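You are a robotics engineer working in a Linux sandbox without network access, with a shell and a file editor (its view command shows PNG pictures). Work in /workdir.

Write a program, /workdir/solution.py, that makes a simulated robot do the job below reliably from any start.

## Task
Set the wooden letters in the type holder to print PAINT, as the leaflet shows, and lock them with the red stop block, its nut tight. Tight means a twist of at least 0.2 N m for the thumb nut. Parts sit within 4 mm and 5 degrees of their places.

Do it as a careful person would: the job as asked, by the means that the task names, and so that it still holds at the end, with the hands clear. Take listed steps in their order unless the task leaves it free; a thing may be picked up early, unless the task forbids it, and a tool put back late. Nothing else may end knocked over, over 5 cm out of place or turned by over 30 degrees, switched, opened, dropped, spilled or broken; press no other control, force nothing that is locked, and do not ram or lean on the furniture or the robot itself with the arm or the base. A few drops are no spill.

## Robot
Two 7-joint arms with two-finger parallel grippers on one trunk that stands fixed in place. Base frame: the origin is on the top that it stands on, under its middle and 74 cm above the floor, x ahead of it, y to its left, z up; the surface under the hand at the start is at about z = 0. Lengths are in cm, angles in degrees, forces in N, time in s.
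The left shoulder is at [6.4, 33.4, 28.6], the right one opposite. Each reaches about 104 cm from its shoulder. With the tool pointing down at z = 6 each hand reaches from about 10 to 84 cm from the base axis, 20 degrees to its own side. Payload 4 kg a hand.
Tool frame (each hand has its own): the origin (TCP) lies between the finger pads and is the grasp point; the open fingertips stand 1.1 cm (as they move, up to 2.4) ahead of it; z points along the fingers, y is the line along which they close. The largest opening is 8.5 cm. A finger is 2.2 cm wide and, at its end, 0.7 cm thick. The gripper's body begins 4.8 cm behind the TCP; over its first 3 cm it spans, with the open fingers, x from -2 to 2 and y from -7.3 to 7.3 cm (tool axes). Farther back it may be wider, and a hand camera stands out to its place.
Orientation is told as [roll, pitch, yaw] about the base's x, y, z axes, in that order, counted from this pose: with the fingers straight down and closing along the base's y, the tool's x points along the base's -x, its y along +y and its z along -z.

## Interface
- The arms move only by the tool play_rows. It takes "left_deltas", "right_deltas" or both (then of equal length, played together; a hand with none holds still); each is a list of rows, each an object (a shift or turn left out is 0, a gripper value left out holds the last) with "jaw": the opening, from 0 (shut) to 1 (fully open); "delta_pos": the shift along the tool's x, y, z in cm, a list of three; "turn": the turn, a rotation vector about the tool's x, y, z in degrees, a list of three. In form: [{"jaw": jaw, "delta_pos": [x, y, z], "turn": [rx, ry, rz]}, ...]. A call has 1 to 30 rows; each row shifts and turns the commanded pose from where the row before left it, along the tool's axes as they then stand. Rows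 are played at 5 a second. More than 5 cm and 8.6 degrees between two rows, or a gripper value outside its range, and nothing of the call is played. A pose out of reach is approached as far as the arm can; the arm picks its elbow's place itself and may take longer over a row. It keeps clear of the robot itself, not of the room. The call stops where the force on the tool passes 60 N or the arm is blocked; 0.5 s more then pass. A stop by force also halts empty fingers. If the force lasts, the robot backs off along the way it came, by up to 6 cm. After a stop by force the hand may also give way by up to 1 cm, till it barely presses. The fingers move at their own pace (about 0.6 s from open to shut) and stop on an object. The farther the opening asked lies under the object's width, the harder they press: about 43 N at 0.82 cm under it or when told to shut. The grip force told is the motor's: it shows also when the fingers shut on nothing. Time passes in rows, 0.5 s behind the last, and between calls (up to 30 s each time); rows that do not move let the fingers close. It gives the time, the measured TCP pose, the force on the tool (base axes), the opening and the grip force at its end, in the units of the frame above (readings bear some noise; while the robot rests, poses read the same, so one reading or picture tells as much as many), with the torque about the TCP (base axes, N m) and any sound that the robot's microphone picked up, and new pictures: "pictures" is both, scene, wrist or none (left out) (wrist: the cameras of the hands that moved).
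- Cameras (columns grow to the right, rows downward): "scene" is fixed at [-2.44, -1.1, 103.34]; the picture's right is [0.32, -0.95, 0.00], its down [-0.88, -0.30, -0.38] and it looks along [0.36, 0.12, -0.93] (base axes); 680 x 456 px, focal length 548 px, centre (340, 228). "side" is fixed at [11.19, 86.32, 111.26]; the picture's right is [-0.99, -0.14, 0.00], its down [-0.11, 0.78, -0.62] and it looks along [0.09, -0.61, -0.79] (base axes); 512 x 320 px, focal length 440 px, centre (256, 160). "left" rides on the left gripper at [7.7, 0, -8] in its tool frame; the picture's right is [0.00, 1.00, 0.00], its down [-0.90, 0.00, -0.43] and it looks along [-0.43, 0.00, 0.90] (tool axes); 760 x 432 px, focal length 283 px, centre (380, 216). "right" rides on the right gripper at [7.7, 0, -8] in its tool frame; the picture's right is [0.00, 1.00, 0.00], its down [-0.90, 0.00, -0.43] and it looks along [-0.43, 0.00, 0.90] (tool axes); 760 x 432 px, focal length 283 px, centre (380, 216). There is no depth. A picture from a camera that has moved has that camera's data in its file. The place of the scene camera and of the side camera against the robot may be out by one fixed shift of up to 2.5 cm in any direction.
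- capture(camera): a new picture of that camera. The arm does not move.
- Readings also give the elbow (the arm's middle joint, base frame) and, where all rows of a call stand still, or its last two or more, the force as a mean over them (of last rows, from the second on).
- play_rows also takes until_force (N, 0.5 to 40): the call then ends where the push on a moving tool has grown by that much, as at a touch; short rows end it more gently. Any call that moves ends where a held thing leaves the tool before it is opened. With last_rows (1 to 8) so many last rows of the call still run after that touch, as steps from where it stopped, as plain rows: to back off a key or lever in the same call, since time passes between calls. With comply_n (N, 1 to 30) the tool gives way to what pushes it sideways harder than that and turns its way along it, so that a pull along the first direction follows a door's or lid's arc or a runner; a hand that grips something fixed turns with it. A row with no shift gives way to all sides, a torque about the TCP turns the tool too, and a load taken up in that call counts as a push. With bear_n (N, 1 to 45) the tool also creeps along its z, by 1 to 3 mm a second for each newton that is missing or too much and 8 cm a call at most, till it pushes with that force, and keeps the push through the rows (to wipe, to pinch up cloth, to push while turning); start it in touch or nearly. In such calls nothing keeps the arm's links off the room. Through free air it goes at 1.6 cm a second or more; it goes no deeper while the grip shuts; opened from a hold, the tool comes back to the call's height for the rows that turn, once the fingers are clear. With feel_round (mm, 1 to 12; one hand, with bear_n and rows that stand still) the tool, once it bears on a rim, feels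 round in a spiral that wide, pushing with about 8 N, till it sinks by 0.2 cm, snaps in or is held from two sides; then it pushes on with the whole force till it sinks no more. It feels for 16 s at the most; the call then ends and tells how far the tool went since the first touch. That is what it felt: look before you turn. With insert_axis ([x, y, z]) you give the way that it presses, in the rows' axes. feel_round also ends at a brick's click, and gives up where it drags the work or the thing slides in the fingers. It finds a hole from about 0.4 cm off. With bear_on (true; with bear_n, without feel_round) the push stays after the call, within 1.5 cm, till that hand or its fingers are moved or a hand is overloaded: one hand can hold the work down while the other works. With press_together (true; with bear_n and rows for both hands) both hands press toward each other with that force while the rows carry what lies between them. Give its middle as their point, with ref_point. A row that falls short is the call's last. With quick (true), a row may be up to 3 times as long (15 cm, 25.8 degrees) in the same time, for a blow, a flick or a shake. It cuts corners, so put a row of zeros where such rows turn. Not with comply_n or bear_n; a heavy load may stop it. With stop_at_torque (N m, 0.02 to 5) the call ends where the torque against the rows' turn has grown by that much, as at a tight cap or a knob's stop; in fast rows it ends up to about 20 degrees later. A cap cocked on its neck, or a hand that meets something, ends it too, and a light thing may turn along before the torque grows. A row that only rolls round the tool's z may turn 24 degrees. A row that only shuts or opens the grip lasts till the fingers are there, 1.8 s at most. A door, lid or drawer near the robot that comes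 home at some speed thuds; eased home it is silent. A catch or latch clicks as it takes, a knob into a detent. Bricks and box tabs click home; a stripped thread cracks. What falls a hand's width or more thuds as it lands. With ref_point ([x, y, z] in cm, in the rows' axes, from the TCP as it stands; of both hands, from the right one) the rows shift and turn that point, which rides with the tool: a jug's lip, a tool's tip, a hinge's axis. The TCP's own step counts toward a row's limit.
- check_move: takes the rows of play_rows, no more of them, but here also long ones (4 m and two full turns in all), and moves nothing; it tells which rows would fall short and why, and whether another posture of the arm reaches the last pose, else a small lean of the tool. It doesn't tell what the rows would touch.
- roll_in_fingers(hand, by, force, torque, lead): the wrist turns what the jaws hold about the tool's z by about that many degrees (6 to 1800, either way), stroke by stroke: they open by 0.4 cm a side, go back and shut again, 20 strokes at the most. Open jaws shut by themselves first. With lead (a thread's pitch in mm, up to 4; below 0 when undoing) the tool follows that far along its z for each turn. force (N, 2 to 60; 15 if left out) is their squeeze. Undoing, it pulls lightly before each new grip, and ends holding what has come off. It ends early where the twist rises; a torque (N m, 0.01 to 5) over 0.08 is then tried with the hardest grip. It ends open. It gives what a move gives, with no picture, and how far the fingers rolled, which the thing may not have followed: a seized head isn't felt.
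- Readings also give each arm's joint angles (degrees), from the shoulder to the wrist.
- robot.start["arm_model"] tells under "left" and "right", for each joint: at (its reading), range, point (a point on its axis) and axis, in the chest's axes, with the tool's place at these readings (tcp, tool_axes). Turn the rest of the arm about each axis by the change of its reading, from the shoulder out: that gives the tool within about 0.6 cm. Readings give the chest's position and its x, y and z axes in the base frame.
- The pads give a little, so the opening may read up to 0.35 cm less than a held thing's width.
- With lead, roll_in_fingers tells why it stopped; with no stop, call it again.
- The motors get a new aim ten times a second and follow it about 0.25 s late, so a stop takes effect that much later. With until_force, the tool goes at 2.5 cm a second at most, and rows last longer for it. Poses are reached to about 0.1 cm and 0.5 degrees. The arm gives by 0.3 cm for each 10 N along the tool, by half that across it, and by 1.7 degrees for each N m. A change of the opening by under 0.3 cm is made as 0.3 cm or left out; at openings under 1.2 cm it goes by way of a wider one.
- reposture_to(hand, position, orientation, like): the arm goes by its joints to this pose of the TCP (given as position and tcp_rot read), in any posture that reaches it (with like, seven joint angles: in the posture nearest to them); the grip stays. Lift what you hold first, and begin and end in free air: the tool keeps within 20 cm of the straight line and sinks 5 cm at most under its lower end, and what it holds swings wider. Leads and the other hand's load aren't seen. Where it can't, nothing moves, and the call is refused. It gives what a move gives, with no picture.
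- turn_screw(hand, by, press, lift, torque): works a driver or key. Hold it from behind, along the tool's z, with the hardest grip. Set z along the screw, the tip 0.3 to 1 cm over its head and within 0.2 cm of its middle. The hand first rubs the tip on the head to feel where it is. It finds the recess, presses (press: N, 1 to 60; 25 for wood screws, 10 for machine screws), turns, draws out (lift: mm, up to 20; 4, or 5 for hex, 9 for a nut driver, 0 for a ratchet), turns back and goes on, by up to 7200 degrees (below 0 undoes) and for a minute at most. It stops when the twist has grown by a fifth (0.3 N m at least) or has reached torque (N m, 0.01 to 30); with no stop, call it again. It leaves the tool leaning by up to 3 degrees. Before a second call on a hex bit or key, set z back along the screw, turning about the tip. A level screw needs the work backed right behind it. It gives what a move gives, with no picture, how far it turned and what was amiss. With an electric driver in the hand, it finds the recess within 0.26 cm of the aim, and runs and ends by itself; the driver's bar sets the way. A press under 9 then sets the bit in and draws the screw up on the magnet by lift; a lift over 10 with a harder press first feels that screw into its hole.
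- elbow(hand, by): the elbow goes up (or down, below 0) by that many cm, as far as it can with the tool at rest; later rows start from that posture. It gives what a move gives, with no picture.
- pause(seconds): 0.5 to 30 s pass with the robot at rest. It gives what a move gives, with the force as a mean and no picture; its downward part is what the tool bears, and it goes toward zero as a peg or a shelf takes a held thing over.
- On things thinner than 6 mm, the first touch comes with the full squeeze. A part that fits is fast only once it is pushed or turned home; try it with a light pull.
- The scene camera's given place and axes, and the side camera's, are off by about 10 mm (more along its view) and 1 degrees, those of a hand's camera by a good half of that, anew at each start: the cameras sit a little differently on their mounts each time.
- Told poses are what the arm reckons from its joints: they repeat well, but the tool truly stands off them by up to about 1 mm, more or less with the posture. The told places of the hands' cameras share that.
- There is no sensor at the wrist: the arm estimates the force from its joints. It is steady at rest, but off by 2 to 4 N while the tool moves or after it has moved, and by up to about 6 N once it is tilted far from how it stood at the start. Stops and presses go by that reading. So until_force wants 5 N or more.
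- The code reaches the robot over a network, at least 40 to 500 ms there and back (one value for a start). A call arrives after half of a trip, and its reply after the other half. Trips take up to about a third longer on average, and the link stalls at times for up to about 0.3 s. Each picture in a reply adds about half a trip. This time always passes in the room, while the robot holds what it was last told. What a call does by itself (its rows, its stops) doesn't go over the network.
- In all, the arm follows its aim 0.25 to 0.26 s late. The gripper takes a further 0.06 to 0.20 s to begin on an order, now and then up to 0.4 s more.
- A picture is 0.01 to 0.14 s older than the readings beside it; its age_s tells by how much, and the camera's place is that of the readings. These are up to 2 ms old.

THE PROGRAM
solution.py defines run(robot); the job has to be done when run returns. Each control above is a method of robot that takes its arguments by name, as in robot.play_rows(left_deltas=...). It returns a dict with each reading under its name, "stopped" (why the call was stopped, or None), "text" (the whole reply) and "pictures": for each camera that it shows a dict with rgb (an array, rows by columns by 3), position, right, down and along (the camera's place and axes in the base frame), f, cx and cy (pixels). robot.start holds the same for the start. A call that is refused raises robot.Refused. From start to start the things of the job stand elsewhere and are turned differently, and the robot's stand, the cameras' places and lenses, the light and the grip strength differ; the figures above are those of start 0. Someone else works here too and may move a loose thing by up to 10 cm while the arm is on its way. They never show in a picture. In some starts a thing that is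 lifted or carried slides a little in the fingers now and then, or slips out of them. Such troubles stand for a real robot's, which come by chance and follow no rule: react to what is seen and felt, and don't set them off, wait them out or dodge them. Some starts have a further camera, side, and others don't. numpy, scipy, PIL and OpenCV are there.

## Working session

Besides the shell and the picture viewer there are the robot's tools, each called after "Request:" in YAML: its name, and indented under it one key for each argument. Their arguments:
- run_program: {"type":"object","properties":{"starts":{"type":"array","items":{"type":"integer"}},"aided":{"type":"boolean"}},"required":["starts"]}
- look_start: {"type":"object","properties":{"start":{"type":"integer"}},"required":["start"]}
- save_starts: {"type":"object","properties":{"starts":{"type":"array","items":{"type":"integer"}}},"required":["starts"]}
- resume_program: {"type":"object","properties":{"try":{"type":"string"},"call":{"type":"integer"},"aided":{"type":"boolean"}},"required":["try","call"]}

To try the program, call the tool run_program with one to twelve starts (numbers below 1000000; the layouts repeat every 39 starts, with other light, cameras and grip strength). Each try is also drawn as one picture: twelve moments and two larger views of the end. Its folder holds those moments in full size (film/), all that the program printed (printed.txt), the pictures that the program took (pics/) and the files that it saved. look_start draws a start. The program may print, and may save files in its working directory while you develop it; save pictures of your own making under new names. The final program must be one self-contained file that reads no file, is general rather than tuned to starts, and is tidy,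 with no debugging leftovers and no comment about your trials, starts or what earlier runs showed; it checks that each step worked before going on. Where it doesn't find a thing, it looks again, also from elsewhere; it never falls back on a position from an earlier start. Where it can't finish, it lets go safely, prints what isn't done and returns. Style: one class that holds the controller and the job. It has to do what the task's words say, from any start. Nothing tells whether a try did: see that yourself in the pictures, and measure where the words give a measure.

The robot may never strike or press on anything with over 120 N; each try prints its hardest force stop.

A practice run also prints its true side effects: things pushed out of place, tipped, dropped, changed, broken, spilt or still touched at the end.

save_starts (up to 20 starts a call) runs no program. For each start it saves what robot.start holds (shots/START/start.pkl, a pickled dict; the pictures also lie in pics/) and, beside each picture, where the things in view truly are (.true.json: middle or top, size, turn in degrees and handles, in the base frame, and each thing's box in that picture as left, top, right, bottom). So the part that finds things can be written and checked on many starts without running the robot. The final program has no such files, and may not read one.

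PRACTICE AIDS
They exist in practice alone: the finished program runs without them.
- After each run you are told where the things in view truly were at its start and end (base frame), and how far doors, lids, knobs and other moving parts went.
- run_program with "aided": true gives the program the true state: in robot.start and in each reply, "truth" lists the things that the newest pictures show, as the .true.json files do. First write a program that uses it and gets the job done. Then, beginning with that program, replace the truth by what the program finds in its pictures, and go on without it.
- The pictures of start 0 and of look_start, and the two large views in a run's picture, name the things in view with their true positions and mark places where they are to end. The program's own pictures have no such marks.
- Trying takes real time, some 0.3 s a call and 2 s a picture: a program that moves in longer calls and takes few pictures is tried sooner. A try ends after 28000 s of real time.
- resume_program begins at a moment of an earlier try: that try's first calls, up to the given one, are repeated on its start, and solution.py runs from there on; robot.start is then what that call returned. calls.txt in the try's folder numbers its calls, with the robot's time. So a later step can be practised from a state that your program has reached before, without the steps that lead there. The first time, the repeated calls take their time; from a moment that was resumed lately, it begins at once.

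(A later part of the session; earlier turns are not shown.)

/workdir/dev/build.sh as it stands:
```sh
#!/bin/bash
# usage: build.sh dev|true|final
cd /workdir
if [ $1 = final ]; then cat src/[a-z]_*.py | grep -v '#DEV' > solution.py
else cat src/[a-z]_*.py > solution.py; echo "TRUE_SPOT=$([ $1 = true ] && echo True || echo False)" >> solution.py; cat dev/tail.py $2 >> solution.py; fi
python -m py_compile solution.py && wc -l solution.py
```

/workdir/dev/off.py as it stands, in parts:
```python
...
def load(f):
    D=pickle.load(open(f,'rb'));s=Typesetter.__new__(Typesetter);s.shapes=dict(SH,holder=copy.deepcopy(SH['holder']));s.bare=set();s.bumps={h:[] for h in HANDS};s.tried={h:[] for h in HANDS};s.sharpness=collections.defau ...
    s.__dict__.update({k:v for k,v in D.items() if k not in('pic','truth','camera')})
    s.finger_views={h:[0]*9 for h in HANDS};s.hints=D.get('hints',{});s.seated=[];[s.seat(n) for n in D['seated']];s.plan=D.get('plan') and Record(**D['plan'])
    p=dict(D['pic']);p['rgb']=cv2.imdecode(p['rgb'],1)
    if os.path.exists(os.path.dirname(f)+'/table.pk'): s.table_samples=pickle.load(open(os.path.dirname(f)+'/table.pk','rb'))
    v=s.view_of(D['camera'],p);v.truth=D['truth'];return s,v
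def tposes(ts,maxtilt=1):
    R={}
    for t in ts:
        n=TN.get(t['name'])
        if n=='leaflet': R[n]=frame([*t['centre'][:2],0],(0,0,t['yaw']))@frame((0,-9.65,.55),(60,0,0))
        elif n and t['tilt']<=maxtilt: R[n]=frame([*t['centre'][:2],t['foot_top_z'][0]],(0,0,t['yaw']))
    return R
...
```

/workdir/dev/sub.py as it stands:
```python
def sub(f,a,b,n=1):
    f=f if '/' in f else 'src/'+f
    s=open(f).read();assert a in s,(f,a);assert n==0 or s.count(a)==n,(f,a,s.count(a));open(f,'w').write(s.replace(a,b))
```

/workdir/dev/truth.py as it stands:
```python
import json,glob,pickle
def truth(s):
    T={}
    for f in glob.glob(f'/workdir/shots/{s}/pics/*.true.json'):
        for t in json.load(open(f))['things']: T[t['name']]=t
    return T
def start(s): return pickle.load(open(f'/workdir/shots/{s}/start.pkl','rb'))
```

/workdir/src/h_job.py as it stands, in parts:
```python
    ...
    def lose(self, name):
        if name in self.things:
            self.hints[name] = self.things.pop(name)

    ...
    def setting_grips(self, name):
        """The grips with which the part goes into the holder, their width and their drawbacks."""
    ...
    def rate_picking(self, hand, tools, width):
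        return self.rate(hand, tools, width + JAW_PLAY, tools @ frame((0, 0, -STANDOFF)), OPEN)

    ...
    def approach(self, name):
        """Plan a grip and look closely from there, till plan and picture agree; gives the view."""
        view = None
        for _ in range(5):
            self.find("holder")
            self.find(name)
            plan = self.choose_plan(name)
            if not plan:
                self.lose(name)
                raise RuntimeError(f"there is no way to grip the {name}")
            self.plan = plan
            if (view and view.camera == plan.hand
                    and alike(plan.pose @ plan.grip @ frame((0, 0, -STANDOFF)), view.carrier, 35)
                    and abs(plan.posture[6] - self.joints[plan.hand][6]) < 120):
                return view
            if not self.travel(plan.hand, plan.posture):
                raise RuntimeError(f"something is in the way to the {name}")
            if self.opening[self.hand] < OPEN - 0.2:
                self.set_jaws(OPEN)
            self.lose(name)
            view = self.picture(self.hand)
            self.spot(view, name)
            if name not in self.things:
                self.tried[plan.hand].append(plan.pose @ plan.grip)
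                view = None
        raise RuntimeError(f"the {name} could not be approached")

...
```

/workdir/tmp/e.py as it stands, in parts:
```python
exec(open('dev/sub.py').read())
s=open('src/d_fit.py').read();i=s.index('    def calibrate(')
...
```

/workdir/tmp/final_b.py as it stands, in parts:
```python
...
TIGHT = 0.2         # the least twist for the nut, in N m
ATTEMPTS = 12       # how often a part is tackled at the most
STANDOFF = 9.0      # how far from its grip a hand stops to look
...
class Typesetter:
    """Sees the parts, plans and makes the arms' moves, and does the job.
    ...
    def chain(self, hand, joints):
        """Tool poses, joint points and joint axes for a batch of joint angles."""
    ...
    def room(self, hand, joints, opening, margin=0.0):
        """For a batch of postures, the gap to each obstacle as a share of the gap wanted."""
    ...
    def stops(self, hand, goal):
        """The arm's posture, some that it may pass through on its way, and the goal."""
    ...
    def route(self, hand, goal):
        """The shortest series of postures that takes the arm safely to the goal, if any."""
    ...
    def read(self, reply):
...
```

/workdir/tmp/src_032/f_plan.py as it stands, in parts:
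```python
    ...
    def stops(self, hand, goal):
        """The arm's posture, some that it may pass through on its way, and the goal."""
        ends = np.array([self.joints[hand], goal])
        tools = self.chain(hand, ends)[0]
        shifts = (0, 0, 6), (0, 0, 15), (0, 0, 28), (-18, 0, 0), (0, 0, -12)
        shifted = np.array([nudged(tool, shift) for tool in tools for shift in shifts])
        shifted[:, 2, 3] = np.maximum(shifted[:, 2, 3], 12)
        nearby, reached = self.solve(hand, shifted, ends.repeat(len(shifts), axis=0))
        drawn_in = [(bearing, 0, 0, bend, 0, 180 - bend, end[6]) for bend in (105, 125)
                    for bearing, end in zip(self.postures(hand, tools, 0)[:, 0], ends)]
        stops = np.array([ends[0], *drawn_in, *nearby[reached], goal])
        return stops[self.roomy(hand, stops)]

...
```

```bash
cd /workdir; cat > solution.py <<'E'
def run(robot):
    for k in ("left_joint angles","right_joint angles","right_position","right_tcp_rot"): print(k,robot.start[k])
E
```

```text
(no output)
```

Request:
resume_program:
  try: "037_start5015"
  call: 68
  aided: true

```text
start 5015: the program ran to its end; ended at 192 s after 0 calls; force stops 0; side effects: none; picture: runs/039_start5015/film.png
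truly, at the start (base frame, cm): type holder middle [22.4, -4.6, 1.7], turned -90.0 degrees; letter t block middle [32.1, 34.9, 1.8], turned -98.0 degrees; letter n block middle [5.7, 15.1, 1.2], turned 35.0 degrees; letter i block middle [18.0, 37.9, 1.8], turned 84.0 degrees; letter a block middle [35.2, -6.0, 1.2], turned 180.0 degrees; letter p block middle [43.4, 25.5, 1.2], turned 134.0 degrees; stop block middle [9.9, 4.1, 0.9], turned -24.0 degrees; thumb nut middle [21.6, -21.5, 1.0], turned 88.0 degrees; poster type leaflet middle [50.7, -2.9, 13.3], turned -91.0 degrees; letter e block middle [29.4, 28.1, 1.8], turned -93.0 degrees; letter board middle [25.0, 26.5, 0.3], turned -90.0 degrees; letter l block middle [20.5, 23.9, 1.8], turned -92.0 degrees; stop block board middle [27.1, -28.8, 0.3], turned -81.0 degrees
truly, at the end (base frame, cm): type holder middle [22.4, -4.6, 1.7], turned -90.0 degrees; letter t block middle [22.5, 4.7, 2.1], turned -90.0 degrees; letter n block middle [22.4, 1.1, 2.1], turned 90.0 degrees; letter i block middle [18.0, 37.9, 1.8], turned 84.0 degrees; letter a block middle [35.2, -6.0, 1.2], turned 180.0 degrees; letter p block middle [43.4, 25.5, 1.2], turned 134.0 degrees; stop block middle [9.9, 4.1, 0.9], turned -24.0 degrees; thumb nut middle [21.6, -21.5, 1.0], turned 88.0 degrees; letter l block middle [20.5, 23.9, 1.8], turned -92.0 degrees; letter board middle [25.0, 26.5, 0.3], turned -90.0 degrees; letter e block middle [29.4, 28.1, 1.8], turned -93.0 degrees; orange painting shirt middle [23.0, 69.1, 0.2], its own corners (two of the hem, then the upper outer ends) [[6.3, 46.0, 0.2], [39.6, 46.0, 0.2], [48.2, 80.6, 0.2], [-2.3, 80.6, 0.3]], the middle of its top edge [23.0, 89.4, 0.2], 100% lying open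; purple painting shirt middle [27.0, 69.1, 0.6], its own corners (two of the hem, then the upper outer ends) [[10.3, 46.0, 0.8], [43.6, 46.0, 0.3], [52.1, 80.5, 0.3], [1.8, 80.5, 0.8]], the middle of its top edge [27.0, 89.4, 0.6], 100% lying open
left_joint angles [-34.5, 7.1, -4.6, 94.7, 0.4, 78.1, -0.2]
right_joint angles [83.2, 68.0, 20.1, 24.0, -19.8, 88.5, 8.4]
right_position [18.11, 36.9, 12.62]
right_tcp_rot [-1.1, 1.0, -96.5]
```

```bash
cd /workdir; cp tmp/final_b.py solution.py; ls runs/038_start5015 | grep pkl | head -30 | tr '\n' ' '; grep -E "plan I|spot I" runs/038_start5015/log.txt | cut -c1-120
```

```text
v000_left.pkl v000_right.pkl v000_scene.pkl v000_side.pkl v002_left.pkl v004_right.pkl v006_right.pkl v010_scene.pkl v012_left.pkl v014_left.pkl v017_left.pkl v025_left.pkl v028_left.pkl v031_left.pkl v039_left.pkl v042_left.pkl v045_left.pkl v052_left.pkl v054_left.pkl v060_left.pkl v065_right.pkl v068_right.pkl v076_right.pkl v079_right.pkl v082_right.pkl v088_right.pkl v090_right.pkl v096_right.pkl v102_left.pkl v105_left.pkl   plan I 3.5 s ('left', 856, np.float64(4.8), [34.0, 10.0, 0.0])
  spot I 3.1 s P:0.3 I:0.2 E:0.1 L:0.2 missed ['holder', 'A', 'stop', 'nut']
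  plan I 3.7 s ('left', 470, np.float64(4.8), [34.0, 10.0, 0.0])
  plan I 1.2 s ('left', 564, np.float64(4.8), False)
  spot I 3.1 s I:0.1 P:0.2 E:0.4 missed ['holder', 'A', 'stop', 'nut', 'leaflet', 'L']
  plan I 0.7 s ('left', 348, np.float64(4.8), False)
```

```bash
cd /workdir; cat > tmp/t8.py <<'E'
exec(open('dev/off.py').read())
s,v=load('runs/038_start5015/v102_left.pkl');print(s.rest)
s.joints={'left':np.array([-34.5, 7.1, -4.6, 94.7, 0.4, 78.1, -0.2]),'right':np.array([83.2, 68.0, 20.1, 24.0, -19.8, 88.5, 8.4])};s.opening={h:8.5 for h in HANDS};s.hand='right'
s.tool={h:s.chain(h,s.joints[h])[0][0] for h in HANDS};s.rest['left']=s.joints['left']
S=s.stops('right',s.rest['right']);print(S.round());print(s.route('right',s.rest['right']))
for b in S[1:]:
    w=np.linspace(S[0],b,40);r=s.room('right',w,8.5,1.0);k=r.min(0).argmin();print(k,r.shape[1],r[0,k].round(2),r[:,k].min().round(2),r[:,k].argmin())
E
python tmp/t8.py
```

```text
{'left': array([-29.8,   7.1,   0.7,  94.6,  -0.1,  78.2,   0.5]), 'right': array([-27.4,   7.1,   3.2,  94.8,  -0.5,  78.2,   0.8])}
[[ 83.  68.  20.  24. -20.  88.   8.]
 [ 80.   0.   0. 105.   0.  75.   8.]
 [-30.   0.   0. 105.   0.  75.   1.]
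 [ 80.   0.   0. 125.   0.  55.   8.]
 [-30.   0.   0. 125.   0.  55.   1.]
 [ 83.  68.  20.  25. -20.  87.   9.]
 [-38. -12.  13. 113.   3.  79.  20.]
 [-28.  14.   3. 110.  -1.  56.   1.]
 [-27.   7.   3.  95.  -0.  78.   1.]]
None
18 19 0.25 -0.73 8
14 19 13.14 -1.55 18
18 19 0.25 -0.08 8
14 19 13.14 -1.38 16
18 19 0.25 0.24 39
14 19 13.14 -1.55 17
14 19 13.14 -1.7 17
14 19 13.14 -1.7 18
```

```bash
cd /workdir; cat > dev/back.py <<'E'
# can the arm get to approach postures and back (slightly perturbed)?
exec(open('dev/off.py').read())
import multiprocessing as mp
def job(k):
    s=Typesetter(Record(start=start(k)));s.things=tposes(list(truth(k).values()),30);rng=np.random.default_rng(k);C=collections.Counter()
    if not LARGE<=s.things.keys(): return C
    for h in HANDS: s.rest[h]=s.joints[h]=np.array([-30.,7,0,95,0,78,0]);s.tool[h]=s.chain(h,s.joints[h])[0][0]
    for n in ORDER:
        if n not in s.things: continue
        g,w,d=s.setting_grips(n)
        for h in HANDS:
            s.joints[h]=s.rest[h];c,P=s.rate_picking(h,s.things[n]@g,w);I=np.flatnonzero(np.isfinite(c))
            for i in rng.permutation(I)[:2]:
                t0=time.process_time();s.joints[h]=s.rest[h];a=bool(s.route(h,P[i]));s.joints[h]=P[i]+rng.normal(0,.7,7);b=bool(s.route(h,s.rest[h]));C[a,b]+=1;C['t']+=time.process_time()-t0
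                if a and not b: print(k,n,h,P[i].round(),c[i].round())
            s.joints[h]=s.rest[h]
    return C
if __name__=='__main__':
    with mp.Pool(2) as p: print(sum(p.map(job,range(39),1),collections.Counter()))
E
timeout 280 python dev/back.py | tail -8
python - <<'E'
exec(open('dev/sub.py').read())
f='src/f_plan.py'
sub(f,'''        stops = np.array([ends[0], *drawn_in, *nearby[reached], goal])
''','''        swung = [end + (aside, -up, 0, 0, 0, 0, 0) for end in ends
                 for aside in (-20, 20) for up in (0, 20)]
        stops = np.array([ends[0], *drawn_in, *nearby[reached], *swung, goal])
''')
sub('src/h_job.py','''                self.lose(name)
                raise RuntimeError(f"there is no way to grip the {name}")
''','''                self.lose(name)
                self.tried = {hand: [] for hand in HANDS}
                raise RuntimeError(f"there is no way to grip the {name}")
''')
E
python tmp/t8.py | grep -A3 "^\[array"| cut -c1-330|head -1;  timeout 280 python dev/back.py | tail -8
```

```text
Counter({(True, True): 829, 't': 126.2471244669999})
[array([ 83.2,  68. ,  20.1,  24. , -19.8,  88.5,   8.4]), array([ 63.2,  68. ,  20.1,  24. , -19.8,  88.5,   8.4]), array([ 79.69,   0.  ,   0.  , 105.  ,   0.  ,  75.  ,   8.4 ]), array([-27.4,   7.1,   3.2,  94.8,  -0.5,  78.2,   0.8])]
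Counter({(True, True): 829, 't': 116.38558488200017})
```

```bash
cd /workdir; sed -i 's/rng.permutation(I)\[:2\]/[i for i in I[np.argsort(-c[I])][:3] if c[i]>600]/; s/rng.normal(0,.7,7)/rng.normal(0,1.2,7)/; s/np.array(\[-30.,7,0,95,0,78,0\])/np.array([rng.uniform(-45,20),7,0,95,0,78,0])/' dev/back.py
cp src/f_plan.py tmp/f_new.py; cp tmp/src_032/f_plan.py src/f_plan.py; timeout 250 python dev/back.py | tail -5; cp tmp/f_new.py src/f_plan.py; timeout 250 python dev/back.py | tail -5; grep -c swung src/f_plan.py
```

```text
Counter({(True, True): 15, 't': 5.021421404999997, (False, True): 3, (False, False): 1})
Counter({(True, True): 15, 't': 8.224327609999996, (False, True): 3, (False, False): 1})
2
```

```bash
cd /workdir; sed -i 's/^ATTEMPTS = 12 /ATTEMPTS = 18 /' src/a_head.py; dev/build.sh final; awk 'length>100{print FNR": "length}' solution.py; diff tmp/final_b.py solution.py; cp solution.py tmp/final_c.py
```

```text
1543 solution.py
27c27
< ATTEMPTS = 12       # how often a part is tackled at the most
---
> ATTEMPTS = 18       # how often a part is tackled at the most
688c688,690
<         stops = np.array([ends[0], *drawn_in, *nearby[reached], goal])
---
>         swung = [end + (aside, -up, 0, 0, 0, 0, 0) for end in ends
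>                  for aside in (-20, 20) for up in (0, 20)]
>         stops = np.array([ends[0], *drawn_in, *nearby[reached], *swung, goal])
1265a1268
>                 self.tried = {hand: [] for hand in HANDS}
```

Request:
run_program:
  starts: [5054,5018,5019,5020,5021,5022]
  aided: false

```text
start 5054: the program ran to its end; ended at 726 s after 233 calls; force stops 0; side effects: none; picture: runs/040_start5054/film.png
truly, at the start (base frame, cm): type holder middle [22.4, -4.6, 1.7], turned -90.0 degrees; letter t block middle [32.1, 34.9, 1.8], turned -98.0 degrees; letter n block middle [5.7, 15.1, 1.2], turned 35.0 degrees; letter i block middle [18.0, 37.9, 1.8], turned 84.0 degrees; letter a block middle [35.2, -6.0, 1.2], turned 180.0 degrees; letter p block middle [43.4, 25.5, 1.2], turned 134.0 degrees; stop block middle [9.9, 4.1, 0.9], turned -24.0 degrees; thumb nut middle [21.6, -21.5, 1.0], turned 88.0 degrees; poster type leaflet middle [50.7, -2.9, 13.3], turned -91.0 degrees; letter e block middle [29.4, 28.1, 1.8], turned -93.0 degrees; letter board middle [25.0, 26.5, 0.3], turned -90.0 degrees; letter l block middle [20.5, 23.9, 1.8], turned -92.0 degrees; stop block board middle [27.1, -28.8, 0.3], turned -81.0 degrees
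truly, at the end (base frame, cm): type holder middle [22.4, -4.7, 1.7], turned -90.0 degrees; letter t block middle [22.4, 4.6, 2.1], turned -90.0 degrees; letter n block middle [22.4, 1.1, 2.1], turned 90.0 degrees; letter i block middle [22.4, -1.5, 2.1], turned 90.0 degrees; letter a block middle [22.4, -4.3, 2.1], turned -90.0 degrees; letter p block middle [22.3, -7.9, 2.1], turned -90.0 degrees; stop block middle [22.3, -12.5, 1.8], turned -90.0 degrees; thumb nut middle [22.3, -13.5, 3.4], turned 12.0 degrees; purple painting shirt middle [27.0, 69.1, 0.6], its own corners (two of the hem, then the upper outer ends) [[10.3, 46.0, 0.8], [43.6, 46.0, 0.3], [52.1, 80.5, 0.3], [1.8, 80.5, 0.8]], the middle of its top edge [27.0, 89.4, 0.6], 100% lying open; letter e block middle [29.4, 28.1, 1.8], turned -93.0 degrees; orange painting shirt middle [23.0, 69.1, 0.2], its own corners (two of the hem, then the upper outer ends) [[6.3, 46.0, 0.2], [39.6, 46.0, 0.2], [48.2, 80.6, 0.2], [-2.3, 80.6, 0.3]], the middle of its top edge [23.0, 89.4, 0.2], 100% lying open; stop block board middle [27.2, -28.8, 0.3], turned -81.0 degrees; letter board middle [25.0, 26.5, 0.3], turned -90.0 degrees; pink rag middle [15.9, -74.7, 1.8], its own corners [[15.6, -78.3, 0.1], [20.3, -66.7, 0.3], [18.6, -69.4, 2.5], [9.4, -85.8, 0.1]], 29% lying open; letter l block middle [20.5, 23.9, 1.8], turned -92.0 degrees
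Setback: the nut is no longer where it was
PAINT is set and locked.

start 5018: the program ran to its end; ended at 706 s after 244 calls; force stops 0; side effects: none; picture: runs/040_start5018/film.png
truly, at the start (base frame, cm): type holder middle [31.2, -8.4, 1.7], turned -87.0 degrees; letter t block middle [3.9, 22.9, 1.2], turned 108.0 degrees; letter n block middle [30.7, 33.8, 1.6], turned 15.0 degrees; letter i block middle [14.1, 6.8, 1.2], turned 53.0 degrees; letter a block middle [49.7, 33.8, 1.2], turned -100.0 degrees; letter p block middle [49.0, 25.7, 1.2], turned -90.0 degrees; stop block middle [41.1, -47.0, 0.9], turned 127.0 degrees; thumb nut middle [40.0, -32.1, 0.7], turned -36.0 degrees; letter e block middle [34.4, 23.1, 1.8], turned -93.0 degrees; poster type leaflet middle [54.5, -6.5, 13.3], turned -90.0 degrees; letter board middle [30.0, 21.5, 0.3], turned -90.0 degrees; letter l block middle [25.5, 18.9, 1.8], turned -92.0 degrees; stop block board middle [29.2, -34.5, 0.3], turned -82.0 degrees
truly, at the end (base frame, cm): type holder middle [31.1, -8.4, 1.7], turned -87.0 degrees; letter t block middle [30.7, 0.8, 2.1], turned -87.0 degrees; letter n block middle [30.9, -2.7, 2.1], turned -87.0 degrees; letter i block middle [31.0, -5.3, 2.1], turned 93.0 degrees; letter a block middle [31.2, -8.1, 2.1], turned -87.0 degrees; letter p block middle [31.3, -11.7, 2.1], turned -87.0 degrees; stop block middle [31.5, -16.3, 1.8], turned -87.0 degrees; thumb nut middle [31.6, -17.2, 3.4], turned 20.0 degrees; purple painting shirt middle [32.0, 64.1, 0.6], its own corners (two of the hem, then the upper outer ends) [[15.3, 41.0, 0.8], [48.6, 41.0, 0.3], [57.2, 75.5, 0.3], [6.8, 75.5, 0.8]], the middle of its top edge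 [32.0, 84.4, 0.6], 100% lying open; orange painting shirt middle [28.0, 64.1, 0.2], its own corners (two of the hem, then the upper outer ends) [[11.3, 41.0, 0.2], [44.7, 41.0, 0.2], [53.2, 75.6, 0.2], [2.8, 75.6, 0.3]], the middle of its top edge [28.0, 84.4, 0.2], 100% lying open; stop block board middle [29.2, -34.5, 0.3], turned -82.0 degrees; letter e block middle [34.4, 23.1, 1.8], turned -93.0 degrees; letter board middle [30.0, 21.5, 0.3], turned -90.0 degrees
Setback: stopped (right hand): the held thing left the tool; the commanded pose is now the measured one
Setback: the A is no longer where it was
Setback: the A isn't properly in the fingers
Setback: the P isn't properly in the fingers
PAINT is set and locked.

start 5019: the program ran to its end; ended at 634 s after 213 calls; force stops 0; side effects: none; picture: runs/040_start5019/film.png
truly, at the start (base frame, cm): type holder middle [28.1, -4.9, 1.7], turned -88.0 degrees; letter t block middle [18.2, 11.5, 1.5], turned 127.0 degrees; letter n block middle [46.6, 28.6, 1.2], turned 67.0 degrees; letter i block middle [24.0, 36.1, 0.8], turned 120.0 degrees; letter a block middle [15.8, -9.6, 1.2], turned 144.0 degrees; letter p block middle [37.2, 9.3, 1.8], turned -153.0 degrees; stop block middle [25.8, -24.9, 1.3], turned 178.0 degrees; thumb nut middle [18.9, -21.5, 0.7], turned -28.0 degrees; poster type leaflet middle [55.0, -4.6, 13.3], turned -94.0 degrees; letter e block middle [35.0, 22.5, 1.8], turned -98.0 degrees; stop block board middle [32.1, -31.9, 0.3], turned -85.0 degrees; letter board middle [30.5, 21.3, 0.3], turned -95.0 degrees; letter l block middle [25.8, 19.0, 1.8], turned -97.0 degrees
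truly, at the end (base frame, cm): type holder middle [28.1, -4.7, 1.7], turned -88.0 degrees; letter t block middle [27.8, 4.6, 2.1], turned -88.0 degrees; letter n block middle [27.9, 1.0, 2.1], turned 92.0 degrees; letter i block middle [28.0, -1.5, 2.1], turned -88.0 degrees; letter a block middle [28.1, -4.3, 2.1], turned -88.0 degrees; letter p block middle [28.3, -7.9, 2.1], turned -88.0 degrees; stop block middle [28.4, -12.5, 1.8], turned -88.0 degrees; thumb nut middle [28.4, -13.5, 3.4], turned -9.0 degrees; purple painting shirt middle [32.0, 64.1, 0.6], its own corners (two of the hem, then the upper outer ends) [[15.3, 41.0, 0.8], [48.6, 41.0, 0.3], [57.2, 75.5, 0.3], [6.8, 75.5, 0.8]], the middle of its top edge [32.0, 84.4, 0.6], 100% lying open; orange painting shirt middle [28.0, 64.1, 0.2], its own corners (two of the hem, then the upper outer ends) [[11.3, 41.0, 0.2], [44.7, 41.0, 0.2], [53.2, 75.6, 0.2], [2.8, 75.6, 0.3]], the middle of its top edge [28.0, 84.4, 0.2], 100% lying open; stop block board middle [32.1, -31.9, 0.3], turned -85.0 degrees; letter e block middle [35.0, 22.5, 1.8], turned -98.0 degrees; letter board middle [30.5, 21.3, 0.3], turned -95.0 degrees
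Setback: the I is no longer where it was
PAINT is set and locked.

start 5020: the program ran to its end; ended at 663 s after 222 calls; force stops 0; side effects: none; picture: runs/040_start5020/film.png
truly, at the start (base frame, cm): type holder middle [24.7, -1.9, 1.7], turned -85.0 degrees; letter t block middle [33.9, 5.6, 1.2], turned 162.0 degrees; letter n block middle [48.5, 26.5, 1.2], turned 13.0 degrees; letter i block middle [22.7, 32.0, 1.8], turned -60.0 degrees; letter a block middle [26.4, 16.2, 1.8], turned -81.0 degrees; letter p block middle [38.7, 27.0, 1.2], turned 105.0 degrees; stop block middle [36.2, -32.2, 0.9], turned 33.0 degrees; thumb nut middle [34.5, -14.3, 0.7], turned -127.0 degrees; poster type leaflet middle [48.6, -0.6, 13.3], turned -90.0 degrees; letter e block middle [29.2, 27.3, 1.8], turned -95.0 degrees; stop block board middle [23.8, -27.6, 0.3], turned -74.0 degrees; letter board middle [24.7, 25.9, 0.3], turned -92.0 degrees; letter l block middle [20.2, 23.4, 1.8], turned -94.0 degrees
truly, at the end (base frame, cm): type holder middle [24.7, -1.9, 1.7], turned -85.0 degrees; letter t block middle [23.9, 7.3, 2.1], turned -85.0 degrees; letter n block middle [24.2, 3.8, 2.1], turned -85.0 degrees; letter i block middle [24.4, 1.2, 2.1], turned -85.0 degrees; letter a block middle [24.7, -1.6, 2.1], turned -85.0 degrees; letter p block middle [25.0, -5.1, 2.1], turned -85.0 degrees; stop block middle [25.4, -9.7, 1.8], turned -85.0 degrees; thumb nut middle [25.5, -10.7, 3.4], turned -155.0 degrees; purple painting shirt middle [27.0, 69.1, 0.6], its own corners (two of the hem, then the upper outer ends) [[10.3, 46.0, 0.8], [43.6, 46.0, 0.3], [52.1, 80.5, 0.3], [1.8, 80.5, 0.8]], the middle of its top edge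 [27.0, 89.4, 0.6], 100% lying open; orange painting shirt middle [23.0, 69.1, 0.2], its own corners (two of the hem, then the upper outer ends) [[6.3, 46.0, 0.2], [39.6, 46.0, 0.2], [48.2, 80.6, 0.2], [-2.3, 80.6, 0.3]], the middle of its top edge [23.0, 89.4, 0.2], 100% lying open; letter e block middle [29.2, 27.3, 1.8], turned -95.0 degrees; stop block board middle [23.8, -27.6, 0.3], turned -74.0 degrees; letter board middle [24.7, 25.9, 0.3], turned -92.0 degrees; pink rag middle [15.9, -74.7, 1.8], its own corners [[15.6, -78.3, 0.1], [20.3, -66.7, 0.3], [18.6, -69.4, 2.5], [9.4, -85.8, 0.1]], 29% lying open
PAINT is set and locked.

start 5021: the program ran to its end; ended at 604 s after 208 calls; force stops 0; side effects: none; picture: runs/040_start5021/film.png
truly, at the start (base frame, cm): type holder middle [35.3, -14.9, 1.7], turned -92.0 degrees; letter t block middle [42.4, 6.4, 1.8], turned -152.0 degrees; letter n block middle [26.8, -8.6, 1.2], turned 110.0 degrees; letter i block middle [46.6, 19.5, 0.8], turned 26.0 degrees; letter a block middle [12.8, 24.2, 1.2], turned -125.0 degrees; letter p block middle [46.6, 12.8, 1.2], turned -94.0 degrees; stop block middle [46.0, -42.1, 0.9], turned 125.0 degrees; thumb nut middle [43.1, -26.6, 0.7], turned -158.0 degrees; letter l block middle [30.5, 8.9, 1.8], turned -92.0 degrees; letter e block middle [39.4, 13.1, 1.8], turned -93.0 degrees; letter board middle [35.0, 11.5, 0.3], turned -90.0 degrees; poster type leaflet middle [59.8, -15.1, 13.3], turned -89.0 degrees; stop block board middle [32.8, -43.1, 0.3], turned -81.0 degrees
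truly, at the end (base frame, cm): type holder middle [35.3, -14.8, 1.7], turned -93.0 degrees; letter t block middle [35.8, -5.5, 2.1], turned -92.0 degrees; letter n block middle [35.6, -9.1, 2.1], turned 87.0 degrees; letter i block middle [35.5, -11.7, 2.1], turned 87.0 degrees; letter a block middle [35.3, -14.4, 2.1], turned -93.0 degrees; letter p block middle [35.2, -18.0, 2.1], turned -93.0 degrees; stop block middle [35.0, -22.6, 1.8], turned -93.0 degrees; thumb nut middle [34.9, -23.6, 3.4], turned -43.0 degrees; purple painting shirt middle [37.0, 54.1, 0.6], its own corners (two of the hem, then the upper outer ends) [[20.3, 31.0, 0.8], [53.6, 31.0, 0.3], [62.2, 65.5, 0.3], [11.8, 65.5, 0.8]], the middle of its top edge [37.0, 74.4, 0.6], 100% lying open; orange painting shirt middle [33.0, 54.1, 0.2], its own corners (two of the hem, then the upper outer ends) [[16.3, 31.0, 0.2], [49.7, 31.0, 0.2], [58.2, 65.6, 0.2], [7.8, 65.6, 0.3]], the middle of its top edge [33.0, 74.4, 0.2], 100% lying open; stop block board middle [32.8, -43.1, 0.3], turned -81.0 degrees
PAINT is set and locked.

start 5022: the program ran to its end; ended at 503 s after 170 calls; force stops 0; side effects: none; picture: runs/040_start5022/film.png
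truly, at the start (base frame, cm): type holder middle [35.0, -16.5, 1.7], turned -90.0 degrees; letter t block middle [18.9, 2.2, 1.2], turned -100.0 degrees; letter n block middle [42.6, 20.8, 1.8], turned -33.0 degrees; letter i block middle [43.5, -4.0, 1.2], turned -85.0 degrees; letter a block middle [43.9, -23.7, 1.2], turned 64.0 degrees; letter p block middle [36.0, 1.6, 1.8], turned -162.0 degrees; stop block middle [23.0, -22.8, 0.9], turned 45.0 degrees; thumb nut middle [51.0, -47.3, 0.7], turned 71.0 degrees; poster type leaflet middle [59.7, -16.1, 13.3], turned -90.0 degrees; stop block board middle [33.1, -44.3, 0.3], turned -85.0 degrees; letter e block middle [39.4, 13.1, 1.8], turned -93.0 degrees; letter board middle [35.0, 11.5, 0.3], turned -90.0 degrees; letter l block middle [30.5, 8.9, 1.8], turned -92.0 degrees
truly, at the end (base frame, cm): type holder middle [34.9, -16.5, 1.7], turned -90.0 degrees; letter t block middle [35.0, -7.2, 2.1], turned -90.0 degrees; letter n block middle [34.9, -10.8, 2.1], turned -90.0 degrees; letter i block middle [35.0, -13.4, 2.1], turned -90.0 degrees; letter a block middle [35.0, -16.1, 2.1], turned -90.0 degrees; letter p block middle [35.0, -19.7, 2.1], turned -90.0 degrees; stop block middle [34.9, -24.3, 1.8], turned -90.0 degrees; thumb nut middle [34.9, -25.3, 3.4], turned 80.0 degrees; purple painting shirt middle [37.0, 54.1, 0.6], its own corners (two of the hem, then the upper outer ends) [[20.3, 31.0, 0.8], [53.6, 31.0, 0.3], [62.1, 65.5, 0.3], [11.8, 65.5, 0.8]], the middle of its top edge [37.0, 74.4, 0.6], 100% lying open; orange painting shirt middle [33.0, 54.1, 0.2], its own corners (two of the hem, then the upper outer ends) [[16.3, 31.0, 0.2], [49.7, 31.0, 0.2], [58.2, 65.6, 0.2],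 [7.7, 65.6, 0.3]], the middle of its top edge [33.0, 74.4, 0.2], 100% lying open; stop block board middle [33.1, -44.3, 0.3], turned -85.0 degrees
Setback: there is no way to grip the I
PAINT is set and locked.
```

```bash
cd /workdir && cmp solution.py tmp/final_c.py && wc -l solution.py && python -m py_compile solution.py && echo ok
```

```text
1543 solution.py
ok
```

Request:
run_program:
  starts: [5023,5024,5025,5026,5027,5028]

```text
start 5023: the program ran to its end; ended at 537 s after 175 calls; force stops 0; side effects: none; picture: runs/041_start5023/film.png
truly, at the start (base frame, cm): type holder middle [33.1, -5.5, 1.7], turned -87.0 degrees; letter t block middle [41.8, 2.2, 1.2], turned 6.0 degrees; letter n block middle [17.2, 22.1, 1.2], turned -137.0 degrees; letter i block middle [51.9, 23.0, 1.2], turned -134.0 degrees; letter a block middle [32.7, 25.0, 1.8], turned -88.0 degrees; letter p block middle [57.3, 29.3, 1.2], turned -96.0 degrees; stop block middle [40.3, -33.0, 1.4], turned -36.0 degrees; thumb nut middle [17.0, -14.0, 0.7], turned 178.0 degrees; poster type leaflet middle [58.5, -8.5, 13.3], turned -88.0 degrees; letter e block middle [39.4, 23.1, 1.8], turned -93.0 degrees; letter board middle [35.0, 21.5, 0.3], turned -90.0 degrees; letter l block middle [30.5, 18.9, 1.8], turned -92.0 degrees; stop block board middle [34.7, -33.9, 0.3], turned -84.0 degrees
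truly, at the end (base frame, cm): type holder middle [33.2, -5.5, 1.7], turned -87.0 degrees; letter t block middle [32.7, 3.8, 2.1], turned -87.0 degrees; letter n block middle [32.9, 0.2, 2.1], turned -87.0 degrees; letter i block middle [33.0, -2.4, 2.1], turned 93.0 degrees; letter a block middle [33.1, -5.1, 2.1], turned -87.0 degrees; letter p block middle [33.3, -8.7, 2.1], turned -87.0 degrees; stop block middle [33.5, -13.3, 1.8], turned -87.0 degrees; thumb nut middle [33.6, -14.3, 3.4], turned -175.0 degrees; purple painting shirt middle [37.0, 64.1, 0.6], its own corners (two of the hem, then the upper outer ends) [[20.3, 41.0, 0.8], [53.6, 41.0, 0.3], [62.2, 75.5, 0.3], [11.8, 75.5, 0.8]], the middle of its top edge [37.0, 84.4, 0.6], 100% lying open; orange painting shirt middle [33.0, 64.1, 0.2], its own corners (two of the hem, then the upper outer ends) [[16.3, 41.0, 0.2], [49.7, 41.0, 0.2], [58.2, 75.6, 0.2], [7.8, 75.6, 0.3]], the middle of its top edge [33.0, 84.4, 0.2], 100% lying open; stop block board middle [34.7, -33.9, 0.3], turned -84.0 degrees; letter e block middle [39.4, 23.1, 1.8], turned -93.0 degrees; pink rag middle [25.9, -79.7, 1.8], its own corners [[25.5, -83.4, 0.1], [30.3, -71.7, 0.3], [28.6, -74.4, 2.5], [19.4, -90.8, 0.1]], 29% lying open; letter board middle [35.0, 21.5, 0.3], turned -90.0 degrees
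PAINT is set and locked.

start 5024: the program ran to its end; ended at 716 s after 222 calls; force stops 0; side effects: none; picture: runs/041_start5024/film.png
truly, at the start (base frame, cm): type holder middle [33.9, -6.2, 1.7], turned -92.0 degrees; letter t block middle [44.8, 23.2, 1.5], turned -158.0 degrees; letter n block middle [44.0, 6.7, 1.2], turned 14.0 degrees; letter i block middle [35.0, 32.6, 1.8], turned -102.0 degrees; letter a block middle [24.4, -7.6, 1.2], turned -137.0 degrees; letter p block middle [45.6, -10.9, 1.2], turned 28.0 degrees; stop block middle [43.5, -2.5, 0.9], turned -150.0 degrees; thumb nut middle [32.4, -26.9, 1.3], turned -86.0 degrees; letter e block middle [38.3, 23.4, 1.8], turned -89.0 degrees; poster type leaflet middle [61.3, -4.9, 13.3], turned -90.0 degrees; letter l block middle [29.7, 18.6, 1.8], turned -88.0 degrees; letter board middle [34.0, 21.5, 0.3], turned -86.0 degrees; stop block board middle [35.2, -33.1, 0.3], turned -88.0 degrees
truly, at the end (base frame, cm): type holder middle [33.9, -6.3, 1.7], turned -92.0 degrees; letter t block middle [34.2, 3.0, 2.1], turned -92.0 degrees; letter n block middle [34.1, -0.5, 2.1], turned 88.0 degrees; letter i block middle [34.0, -3.1, 2.1], turned -92.0 degrees; letter a block middle [33.9, -5.9, 2.1], turned -92.0 degrees; letter p block middle [33.8, -9.5, 2.1], turned -92.0 degrees; stop block middle [33.6, -14.1, 1.8], turned -92.0 degrees; thumb nut middle [33.6, -15.0, 3.4], turned -108.0 degrees; purple painting shirt middle [37.0, 64.1, 0.6], its own corners (two of the hem, then the upper outer ends) [[20.3, 41.0, 0.8], [53.6, 41.0, 0.3], [62.1, 75.5, 0.3], [11.8, 75.5, 0.8]], the middle of its top edge [37.0, 84.4, 0.6], 100% lying open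; orange painting shirt middle [33.0, 64.1, 0.2], its own corners (two of the hem, then the upper outer ends) [[16.3, 41.0, 0.2], [49.6, 41.0, 0.2], [58.2, 75.6, 0.2], [7.7, 75.6, 0.3]], the middle of its top edge [33.0, 84.4, 0.2], 100% lying open; stop block board middle [35.2, -33.1, 0.3], turned -88.0 degrees; letter e block middle [38.3, 23.4, 1.8], turned -89.0 degrees; pink rag middle [25.9, -79.7, 1.8], its own corners [[25.6, -83.3, 0.1], [30.3, -71.7, 0.3], [28.6, -74.4, 2.5], [19.4, -90.8, 0.1]], 29% lying open; letter board middle [34.0, 21.5, 0.3], turned -86.0 degrees
Setback: the N is no longer where it was
Setback: the A isn't properly in the fingers
PAINT is set and locked.

start 5025: the program ran to its end; ended at 720 s after 243 calls; force stops 0; side effects: none; picture: runs/041_start5025/film.png
truly, at the start (base frame, cm): type holder middle [25.0, -1.5, 1.7], turned -90.0 degrees; letter t block middle [14.8, 10.3, 1.2], turned -160.0 degrees; letter n block middle [42.4, 36.2, 1.2], turned 164.0 degrees; letter i block middle [35.1, 3.8, 1.2], turned -46.0 degrees; letter a block middle [11.4, -7.4, 1.2], turned -71.0 degrees; letter p block middle [39.4, 25.3, 1.2], turned 174.0 degrees; stop block middle [31.5, -25.8, 1.5], turned -33.0 degrees; thumb nut middle [35.9, -19.0, 0.7], turned 136.0 degrees; poster type leaflet middle [50.0, -0.5, 13.3], turned -90.0 degrees; letter e block middle [29.1, 29.3, 1.8], turned -93.0 degrees; stop block board middle [27.2, -25.1, 0.3], turned -85.0 degrees; letter board middle [24.7, 27.7, 0.3], turned -90.0 degrees; letter l block middle [20.2, 25.1, 1.8], turned -92.0 degrees
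truly, at the end (base frame, cm): type holder middle [25.0, -1.5, 1.7], turned -90.0 degrees; letter t block middle [25.1, 7.8, 2.1], turned -90.0 degrees; letter n block middle [25.0, 4.2, 2.1], turned 90.0 degrees; letter i block middle [25.0, 1.6, 2.1], turned -90.0 degrees; letter a block middle [25.0, -1.1, 2.1], turned -90.0 degrees; letter p block middle [25.0, -4.7, 2.1], turned -90.0 degrees; stop block middle [25.0, -9.3, 1.8], turned -90.0 degrees; thumb nut middle [25.0, -10.3, 3.4], turned 168.0 degrees; purple painting shirt middle [27.0, 69.1, 0.6], its own corners (two of the hem, then the upper outer ends) [[10.3, 46.0, 0.8], [43.6, 46.0, 0.3], [52.1, 80.5, 0.3], [1.8, 80.5, 0.8]], the middle of its top edge [27.0, 89.4, 0.6], 100% lying open; letter e block middle [29.1, 29.3, 1.8], turned -93.0 degrees; orange painting shirt middle [23.0, 69.1, 0.2], its own corners (two of the hem, then the upper outer ends) [[6.3, 46.0, 0.2], [39.6, 46.0, 0.2], [48.2, 80.6, 0.2], [-2.3, 80.6, 0.3]], the middle of its top edge [23.0, 89.4, 0.2], 100% lying open; letter board middle [24.7, 27.7, 0.3], turned -90.0 degrees; stop block board middle [27.2, -25.1, 0.3], turned -85.0 degrees; letter l block middle [20.2, 25.1, 1.8], turned -92.0 degrees; pink rag middle [15.9, -74.7, 1.8], its own corners [[15.6, -78.3, 0.1], [20.3, -66.7, 0.3], [18.6, -69.4, 2.5], [9.4, -85.8, 0.1]], 29% lying open
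Setback: the T isn't properly in the fingers
Setback: stopped (left hand): the held thing left the tool; the commanded pose is now the measured one
PAINT is set and locked.

start 5026: the program ran to its end; ended at 663 s after 195 calls; force stops 0; side effects: none; picture: runs/041_start5026/film.png
truly, at the start (base frame, cm): type holder middle [36.6, -5.4, 1.7], turned -88.0 degrees; letter t block middle [44.6, 5.6, 1.2], turned -167.0 degrees; letter n block middle [37.0, 33.8, 1.6], turned -43.0 degrees; letter i block middle [40.6, 15.9, 1.8], turned 73.0 degrees; letter a block middle [50.5, 24.8, 1.2], turned 168.0 degrees; letter p block middle [14.0, 9.6, 1.2], turned -161.0 degrees; stop block middle [23.0, -10.0, 0.9], turned -80.0 degrees; thumb nut middle [29.2, -18.8, 0.7], turned -162.0 degrees; letter e block middle [39.4, 23.1, 1.8], turned -93.0 degrees; letter board middle [35.0, 21.5, 0.3], turned -90.0 degrees; letter l block middle [30.5, 18.9, 1.8], turned -92.0 degrees; poster type leaflet middle [59.9, -8.8, 13.3], turned -86.0 degrees; purple painting shirt middle [37.0, 64.1, 0.6], its own corners (two of the hem, then the upper outer ends) [[20.3, 41.0, 0.8], [53.6, 41.0, 0.3], [62.2, 75.5, 0.3], [11.8, 75.5, 0.8]], the middle of its top edge [37.0, 84.4, 0.6], 100% lying open; stop block board middle [34.3, -33.7, 0.3], turned -101.0 degrees; orange painting shirt middle [33.0, 64.1, 0.2], its own corners (two of the hem, then the upper outer ends) [[16.3, 41.0, 0.2], [49.7, 41.0, 0.2], [58.2, 75.6, 0.2], [7.8, 75.6, 0.3]], the middle of its top edge [33.0, 84.4, 0.2], 100% lying open
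truly, at the end (base frame, cm): type holder middle [36.6, -5.3, 1.7], turned -88.0 degrees; letter t block middle [36.2, 4.0, 2.1], turned -88.0 degrees; letter n block middle [36.3, 0.4, 2.1], turned -88.0 degrees; letter i block middle [36.4, -2.2, 2.1], turned 92.0 degrees; letter a block middle [36.5, -4.9, 2.1], turned -88.0 degrees; letter p block middle [36.7, -8.5, 2.1], turned -88.0 degrees; stop block middle [36.9, -13.1, 1.8], turned -88.0 degrees; thumb nut middle [36.9, -14.1, 3.4], turned -161.0 degrees; purple painting shirt middle [37.0, 64.1, 0.6], its own corners (two of the hem, then the upper outer ends) [[20.3, 41.0, 0.8], [53.6, 41.0, 0.3], [62.2, 75.5, 0.3], [11.8, 75.5, 0.8]], the middle of its top edge [37.0, 84.4, 0.6], 100% lying open; orange painting shirt middle [33.0, 64.1, 0.2], its own corners (two of the hem, then the upper outer ends) [[16.3, 41.0, 0.2], [49.7, 41.0, 0.2], [58.2, 75.6, 0.2], [7.8, 75.6, 0.3]], the middle of its top edge [33.0, 84.4, 0.2], 100% lying open; stop block board middle [34.3, -33.7, 0.3], turned -101.0 degrees; letter e block middle [39.4, 23.1, 1.8], turned -93.0 degrees; pink rag middle [25.9, -79.7, 1.8], its own corners [[25.5, -83.4, 0.1], [30.3, -71.7, 0.3], [28.6, -74.4, 2.5], [19.4, -90.8, 0.1]], 29% lying open; letter board middle [35.0, 21.5, 0.3], turned -90.0 degrees
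PAINT is set and locked.

start 5027: the program ran to its end; ended at 549 s after 186 calls; force stops 0; side effects: none; picture: runs/041_start5027/film.png
truly, at the start (base frame, cm): type holder middle [36.9, 1.8, 1.7], turned -85.0 degrees; letter t block middle [20.1, 18.6, 1.2], turned -137.0 degrees; letter n block middle [12.4, 20.5, 1.2], turned 52.0 degrees; letter i block middle [34.2, 48.0, 1.2], turned 71.0 degrees; letter a block middle [21.3, 10.0, 1.2], turned -176.0 degrees; letter p block middle [54.5, 33.4, 1.2], turned -54.0 degrees; stop block middle [23.6, -19.8, 0.9], turned -113.0 degrees; thumb nut middle [18.9, -2.2, 0.7], turned -69.0 degrees; letter e block middle [39.4, 33.1, 1.8], turned -93.0 degrees; poster type leaflet middle [58.1, 1.6, 13.3], turned -92.0 degrees; stop block board middle [35.2, -23.8, 0.3], turned -98.0 degrees; letter board middle [35.0, 31.5, 0.3], turned -90.0 degrees; letter l block middle [30.5, 28.9, 1.8], turned -92.0 degrees
truly, at the end (base frame, cm): type holder middle [36.9, 1.8, 1.7], turned -85.0 degrees; letter t block middle [36.1, 11.1, 2.1], turned -85.0 degrees; letter n block middle [36.4, 7.5, 2.1], turned -85.0 degrees; letter i block middle [36.6, 4.9, 2.1], turned -85.0 degrees; letter a block middle [36.9, 2.2, 2.1], turned -85.0 degrees; letter p block middle [37.2, -1.4, 2.1], turned -85.0 degrees; stop block middle [37.5, -6.0, 1.8], turned -85.0 degrees; thumb nut middle [37.6, -7.0, 3.4], turned -66.0 degrees; letter e block middle [39.4, 33.1, 1.8], turned -93.0 degrees; pink rag middle [25.9, -69.7, 1.8], its own corners [[25.6, -73.3, 0.1], [30.3, -61.7, 0.3], [28.6, -64.4, 2.5], [19.4, -80.8, 0.1]], 29% lying open; letter board middle [35.0, 31.5, 0.3], turned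 -90.0 degrees; letter l block middle [30.5, 28.9, 1.8], turned -92.0 degrees; purple painting shirt middle [37.0, 74.1, 0.6], its own corners (two of the hem, then the upper outer ends) [[20.3, 51.0, 0.8], [53.6, 51.0, 0.3], [62.1, 85.5, 0.3], [11.8, 85.5, 0.8]], the middle of its top edge [37.0, 94.4, 0.6], 100% lying open; orange painting shirt middle [33.0, 74.1, 0.2], its own corners (two of the hem, then the upper outer ends) [[16.3, 51.0, 0.2], [49.6, 51.0, 0.2], [58.2, 85.6, 0.2], [7.7, 85.6, 0.3]], the middle of its top edge [33.0, 94.4, 0.2], 100% lying open; stop block board middle [35.2, -23.8, 0.3], turned -98.0 degrees
Setback: the P is no longer where it was
PAINT is set and locked.

start 5028: the program ran to its end; ended at 808 s after 258 calls; force stops 0; side effects: none; picture: runs/041_start5028/film.png
truly, at the start (base frame, cm): type holder middle [33.1, -6.6, 1.7], turned -90.0 degrees; letter t block middle [27.4, 27.9, 1.8], turned 45.0 degrees; letter n block middle [54.8, 22.4, 1.2], turned 101.0 degrees; letter i block middle [46.9, 20.9, 1.2], turned -152.0 degrees; letter a block middle [20.3, 3.3, 1.2], turned -96.0 degrees; letter p block middle [41.6, -5.5, 1.2], turned 178.0 degrees; stop block middle [20.6, -16.1, 0.9], turned -124.0 degrees; thumb nut middle [44.6, -14.7, 0.7], turned 24.0 degrees; letter e block middle [39.4, 23.1, 1.8], turned -93.0 degrees; poster type leaflet middle [60.1, -5.4, 13.3], turned -92.0 degrees; letter board middle [35.0, 21.5, 0.3], turned -90.0 degrees; letter l block middle [30.5, 18.9, 1.8], turned -92.0 degrees; stop block board middle [33.9, -33.8, 0.3], turned -68.0 degrees
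truly, at the end (base frame, cm): type holder middle [33.1, -6.0, 1.7], turned -90.0 degrees; letter t block middle [33.2, 3.3, 2.1], turned -90.0 degrees; letter n block middle [33.1, -0.2, 2.1], turned 90.0 degrees; letter i block middle [33.2, -2.8, 2.1], turned 90.0 degrees; letter a block middle [33.2, -5.6, 2.1], turned -90.0 degrees; letter p block middle [33.1, -9.2, 2.1], turned -90.0 degrees; stop block middle [33.1, -13.8, 1.8], turned -90.0 degrees; thumb nut middle [33.1, -14.8, 3.4], turned 29.0 degrees; purple painting shirt middle [37.0, 64.1, 0.6], its own corners (two of the hem, then the upper outer ends) [[20.3, 41.0, 0.8], [53.6, 41.0, 0.3], [62.1, 75.5, 0.3], [11.8, 75.5, 0.8]], the middle of its top edge [37.0, 84.4, 0.6], 100% lying open; orange painting shirt middle [33.0, 64.1, 0.2], its own corners (two of the hem, then the upper outer ends) [[16.3, 41.0, 0.2], [49.6, 41.0, 0.2], [58.2, 75.6, 0.2], [7.7, 75.6, 0.3]], the middle of its top edge [33.0, 84.4, 0.2], 100% lying open; stop block board middle [33.9, -33.8, 0.3], turned -68.0 degrees; letter e block middle [39.4, 23.1, 1.8], turned -93.0 degrees; letter board middle [35.0, 21.5, 0.3], turned -90.0 degrees; pink rag middle [25.9, -79.7, 1.8], its own corners [[25.6, -83.3, 0.1], [30.3, -71.7, 0.3], [28.6, -74.4, 2.5], [19.4, -90.8, 0.1]], 29% lying open
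Setback: the N isn't properly in the fingers
Setback: the N is no longer where it was
Setback: the A isn't properly in the fingers
Setback: the A isn't properly in the fingers
PAINT is set and locked.
```

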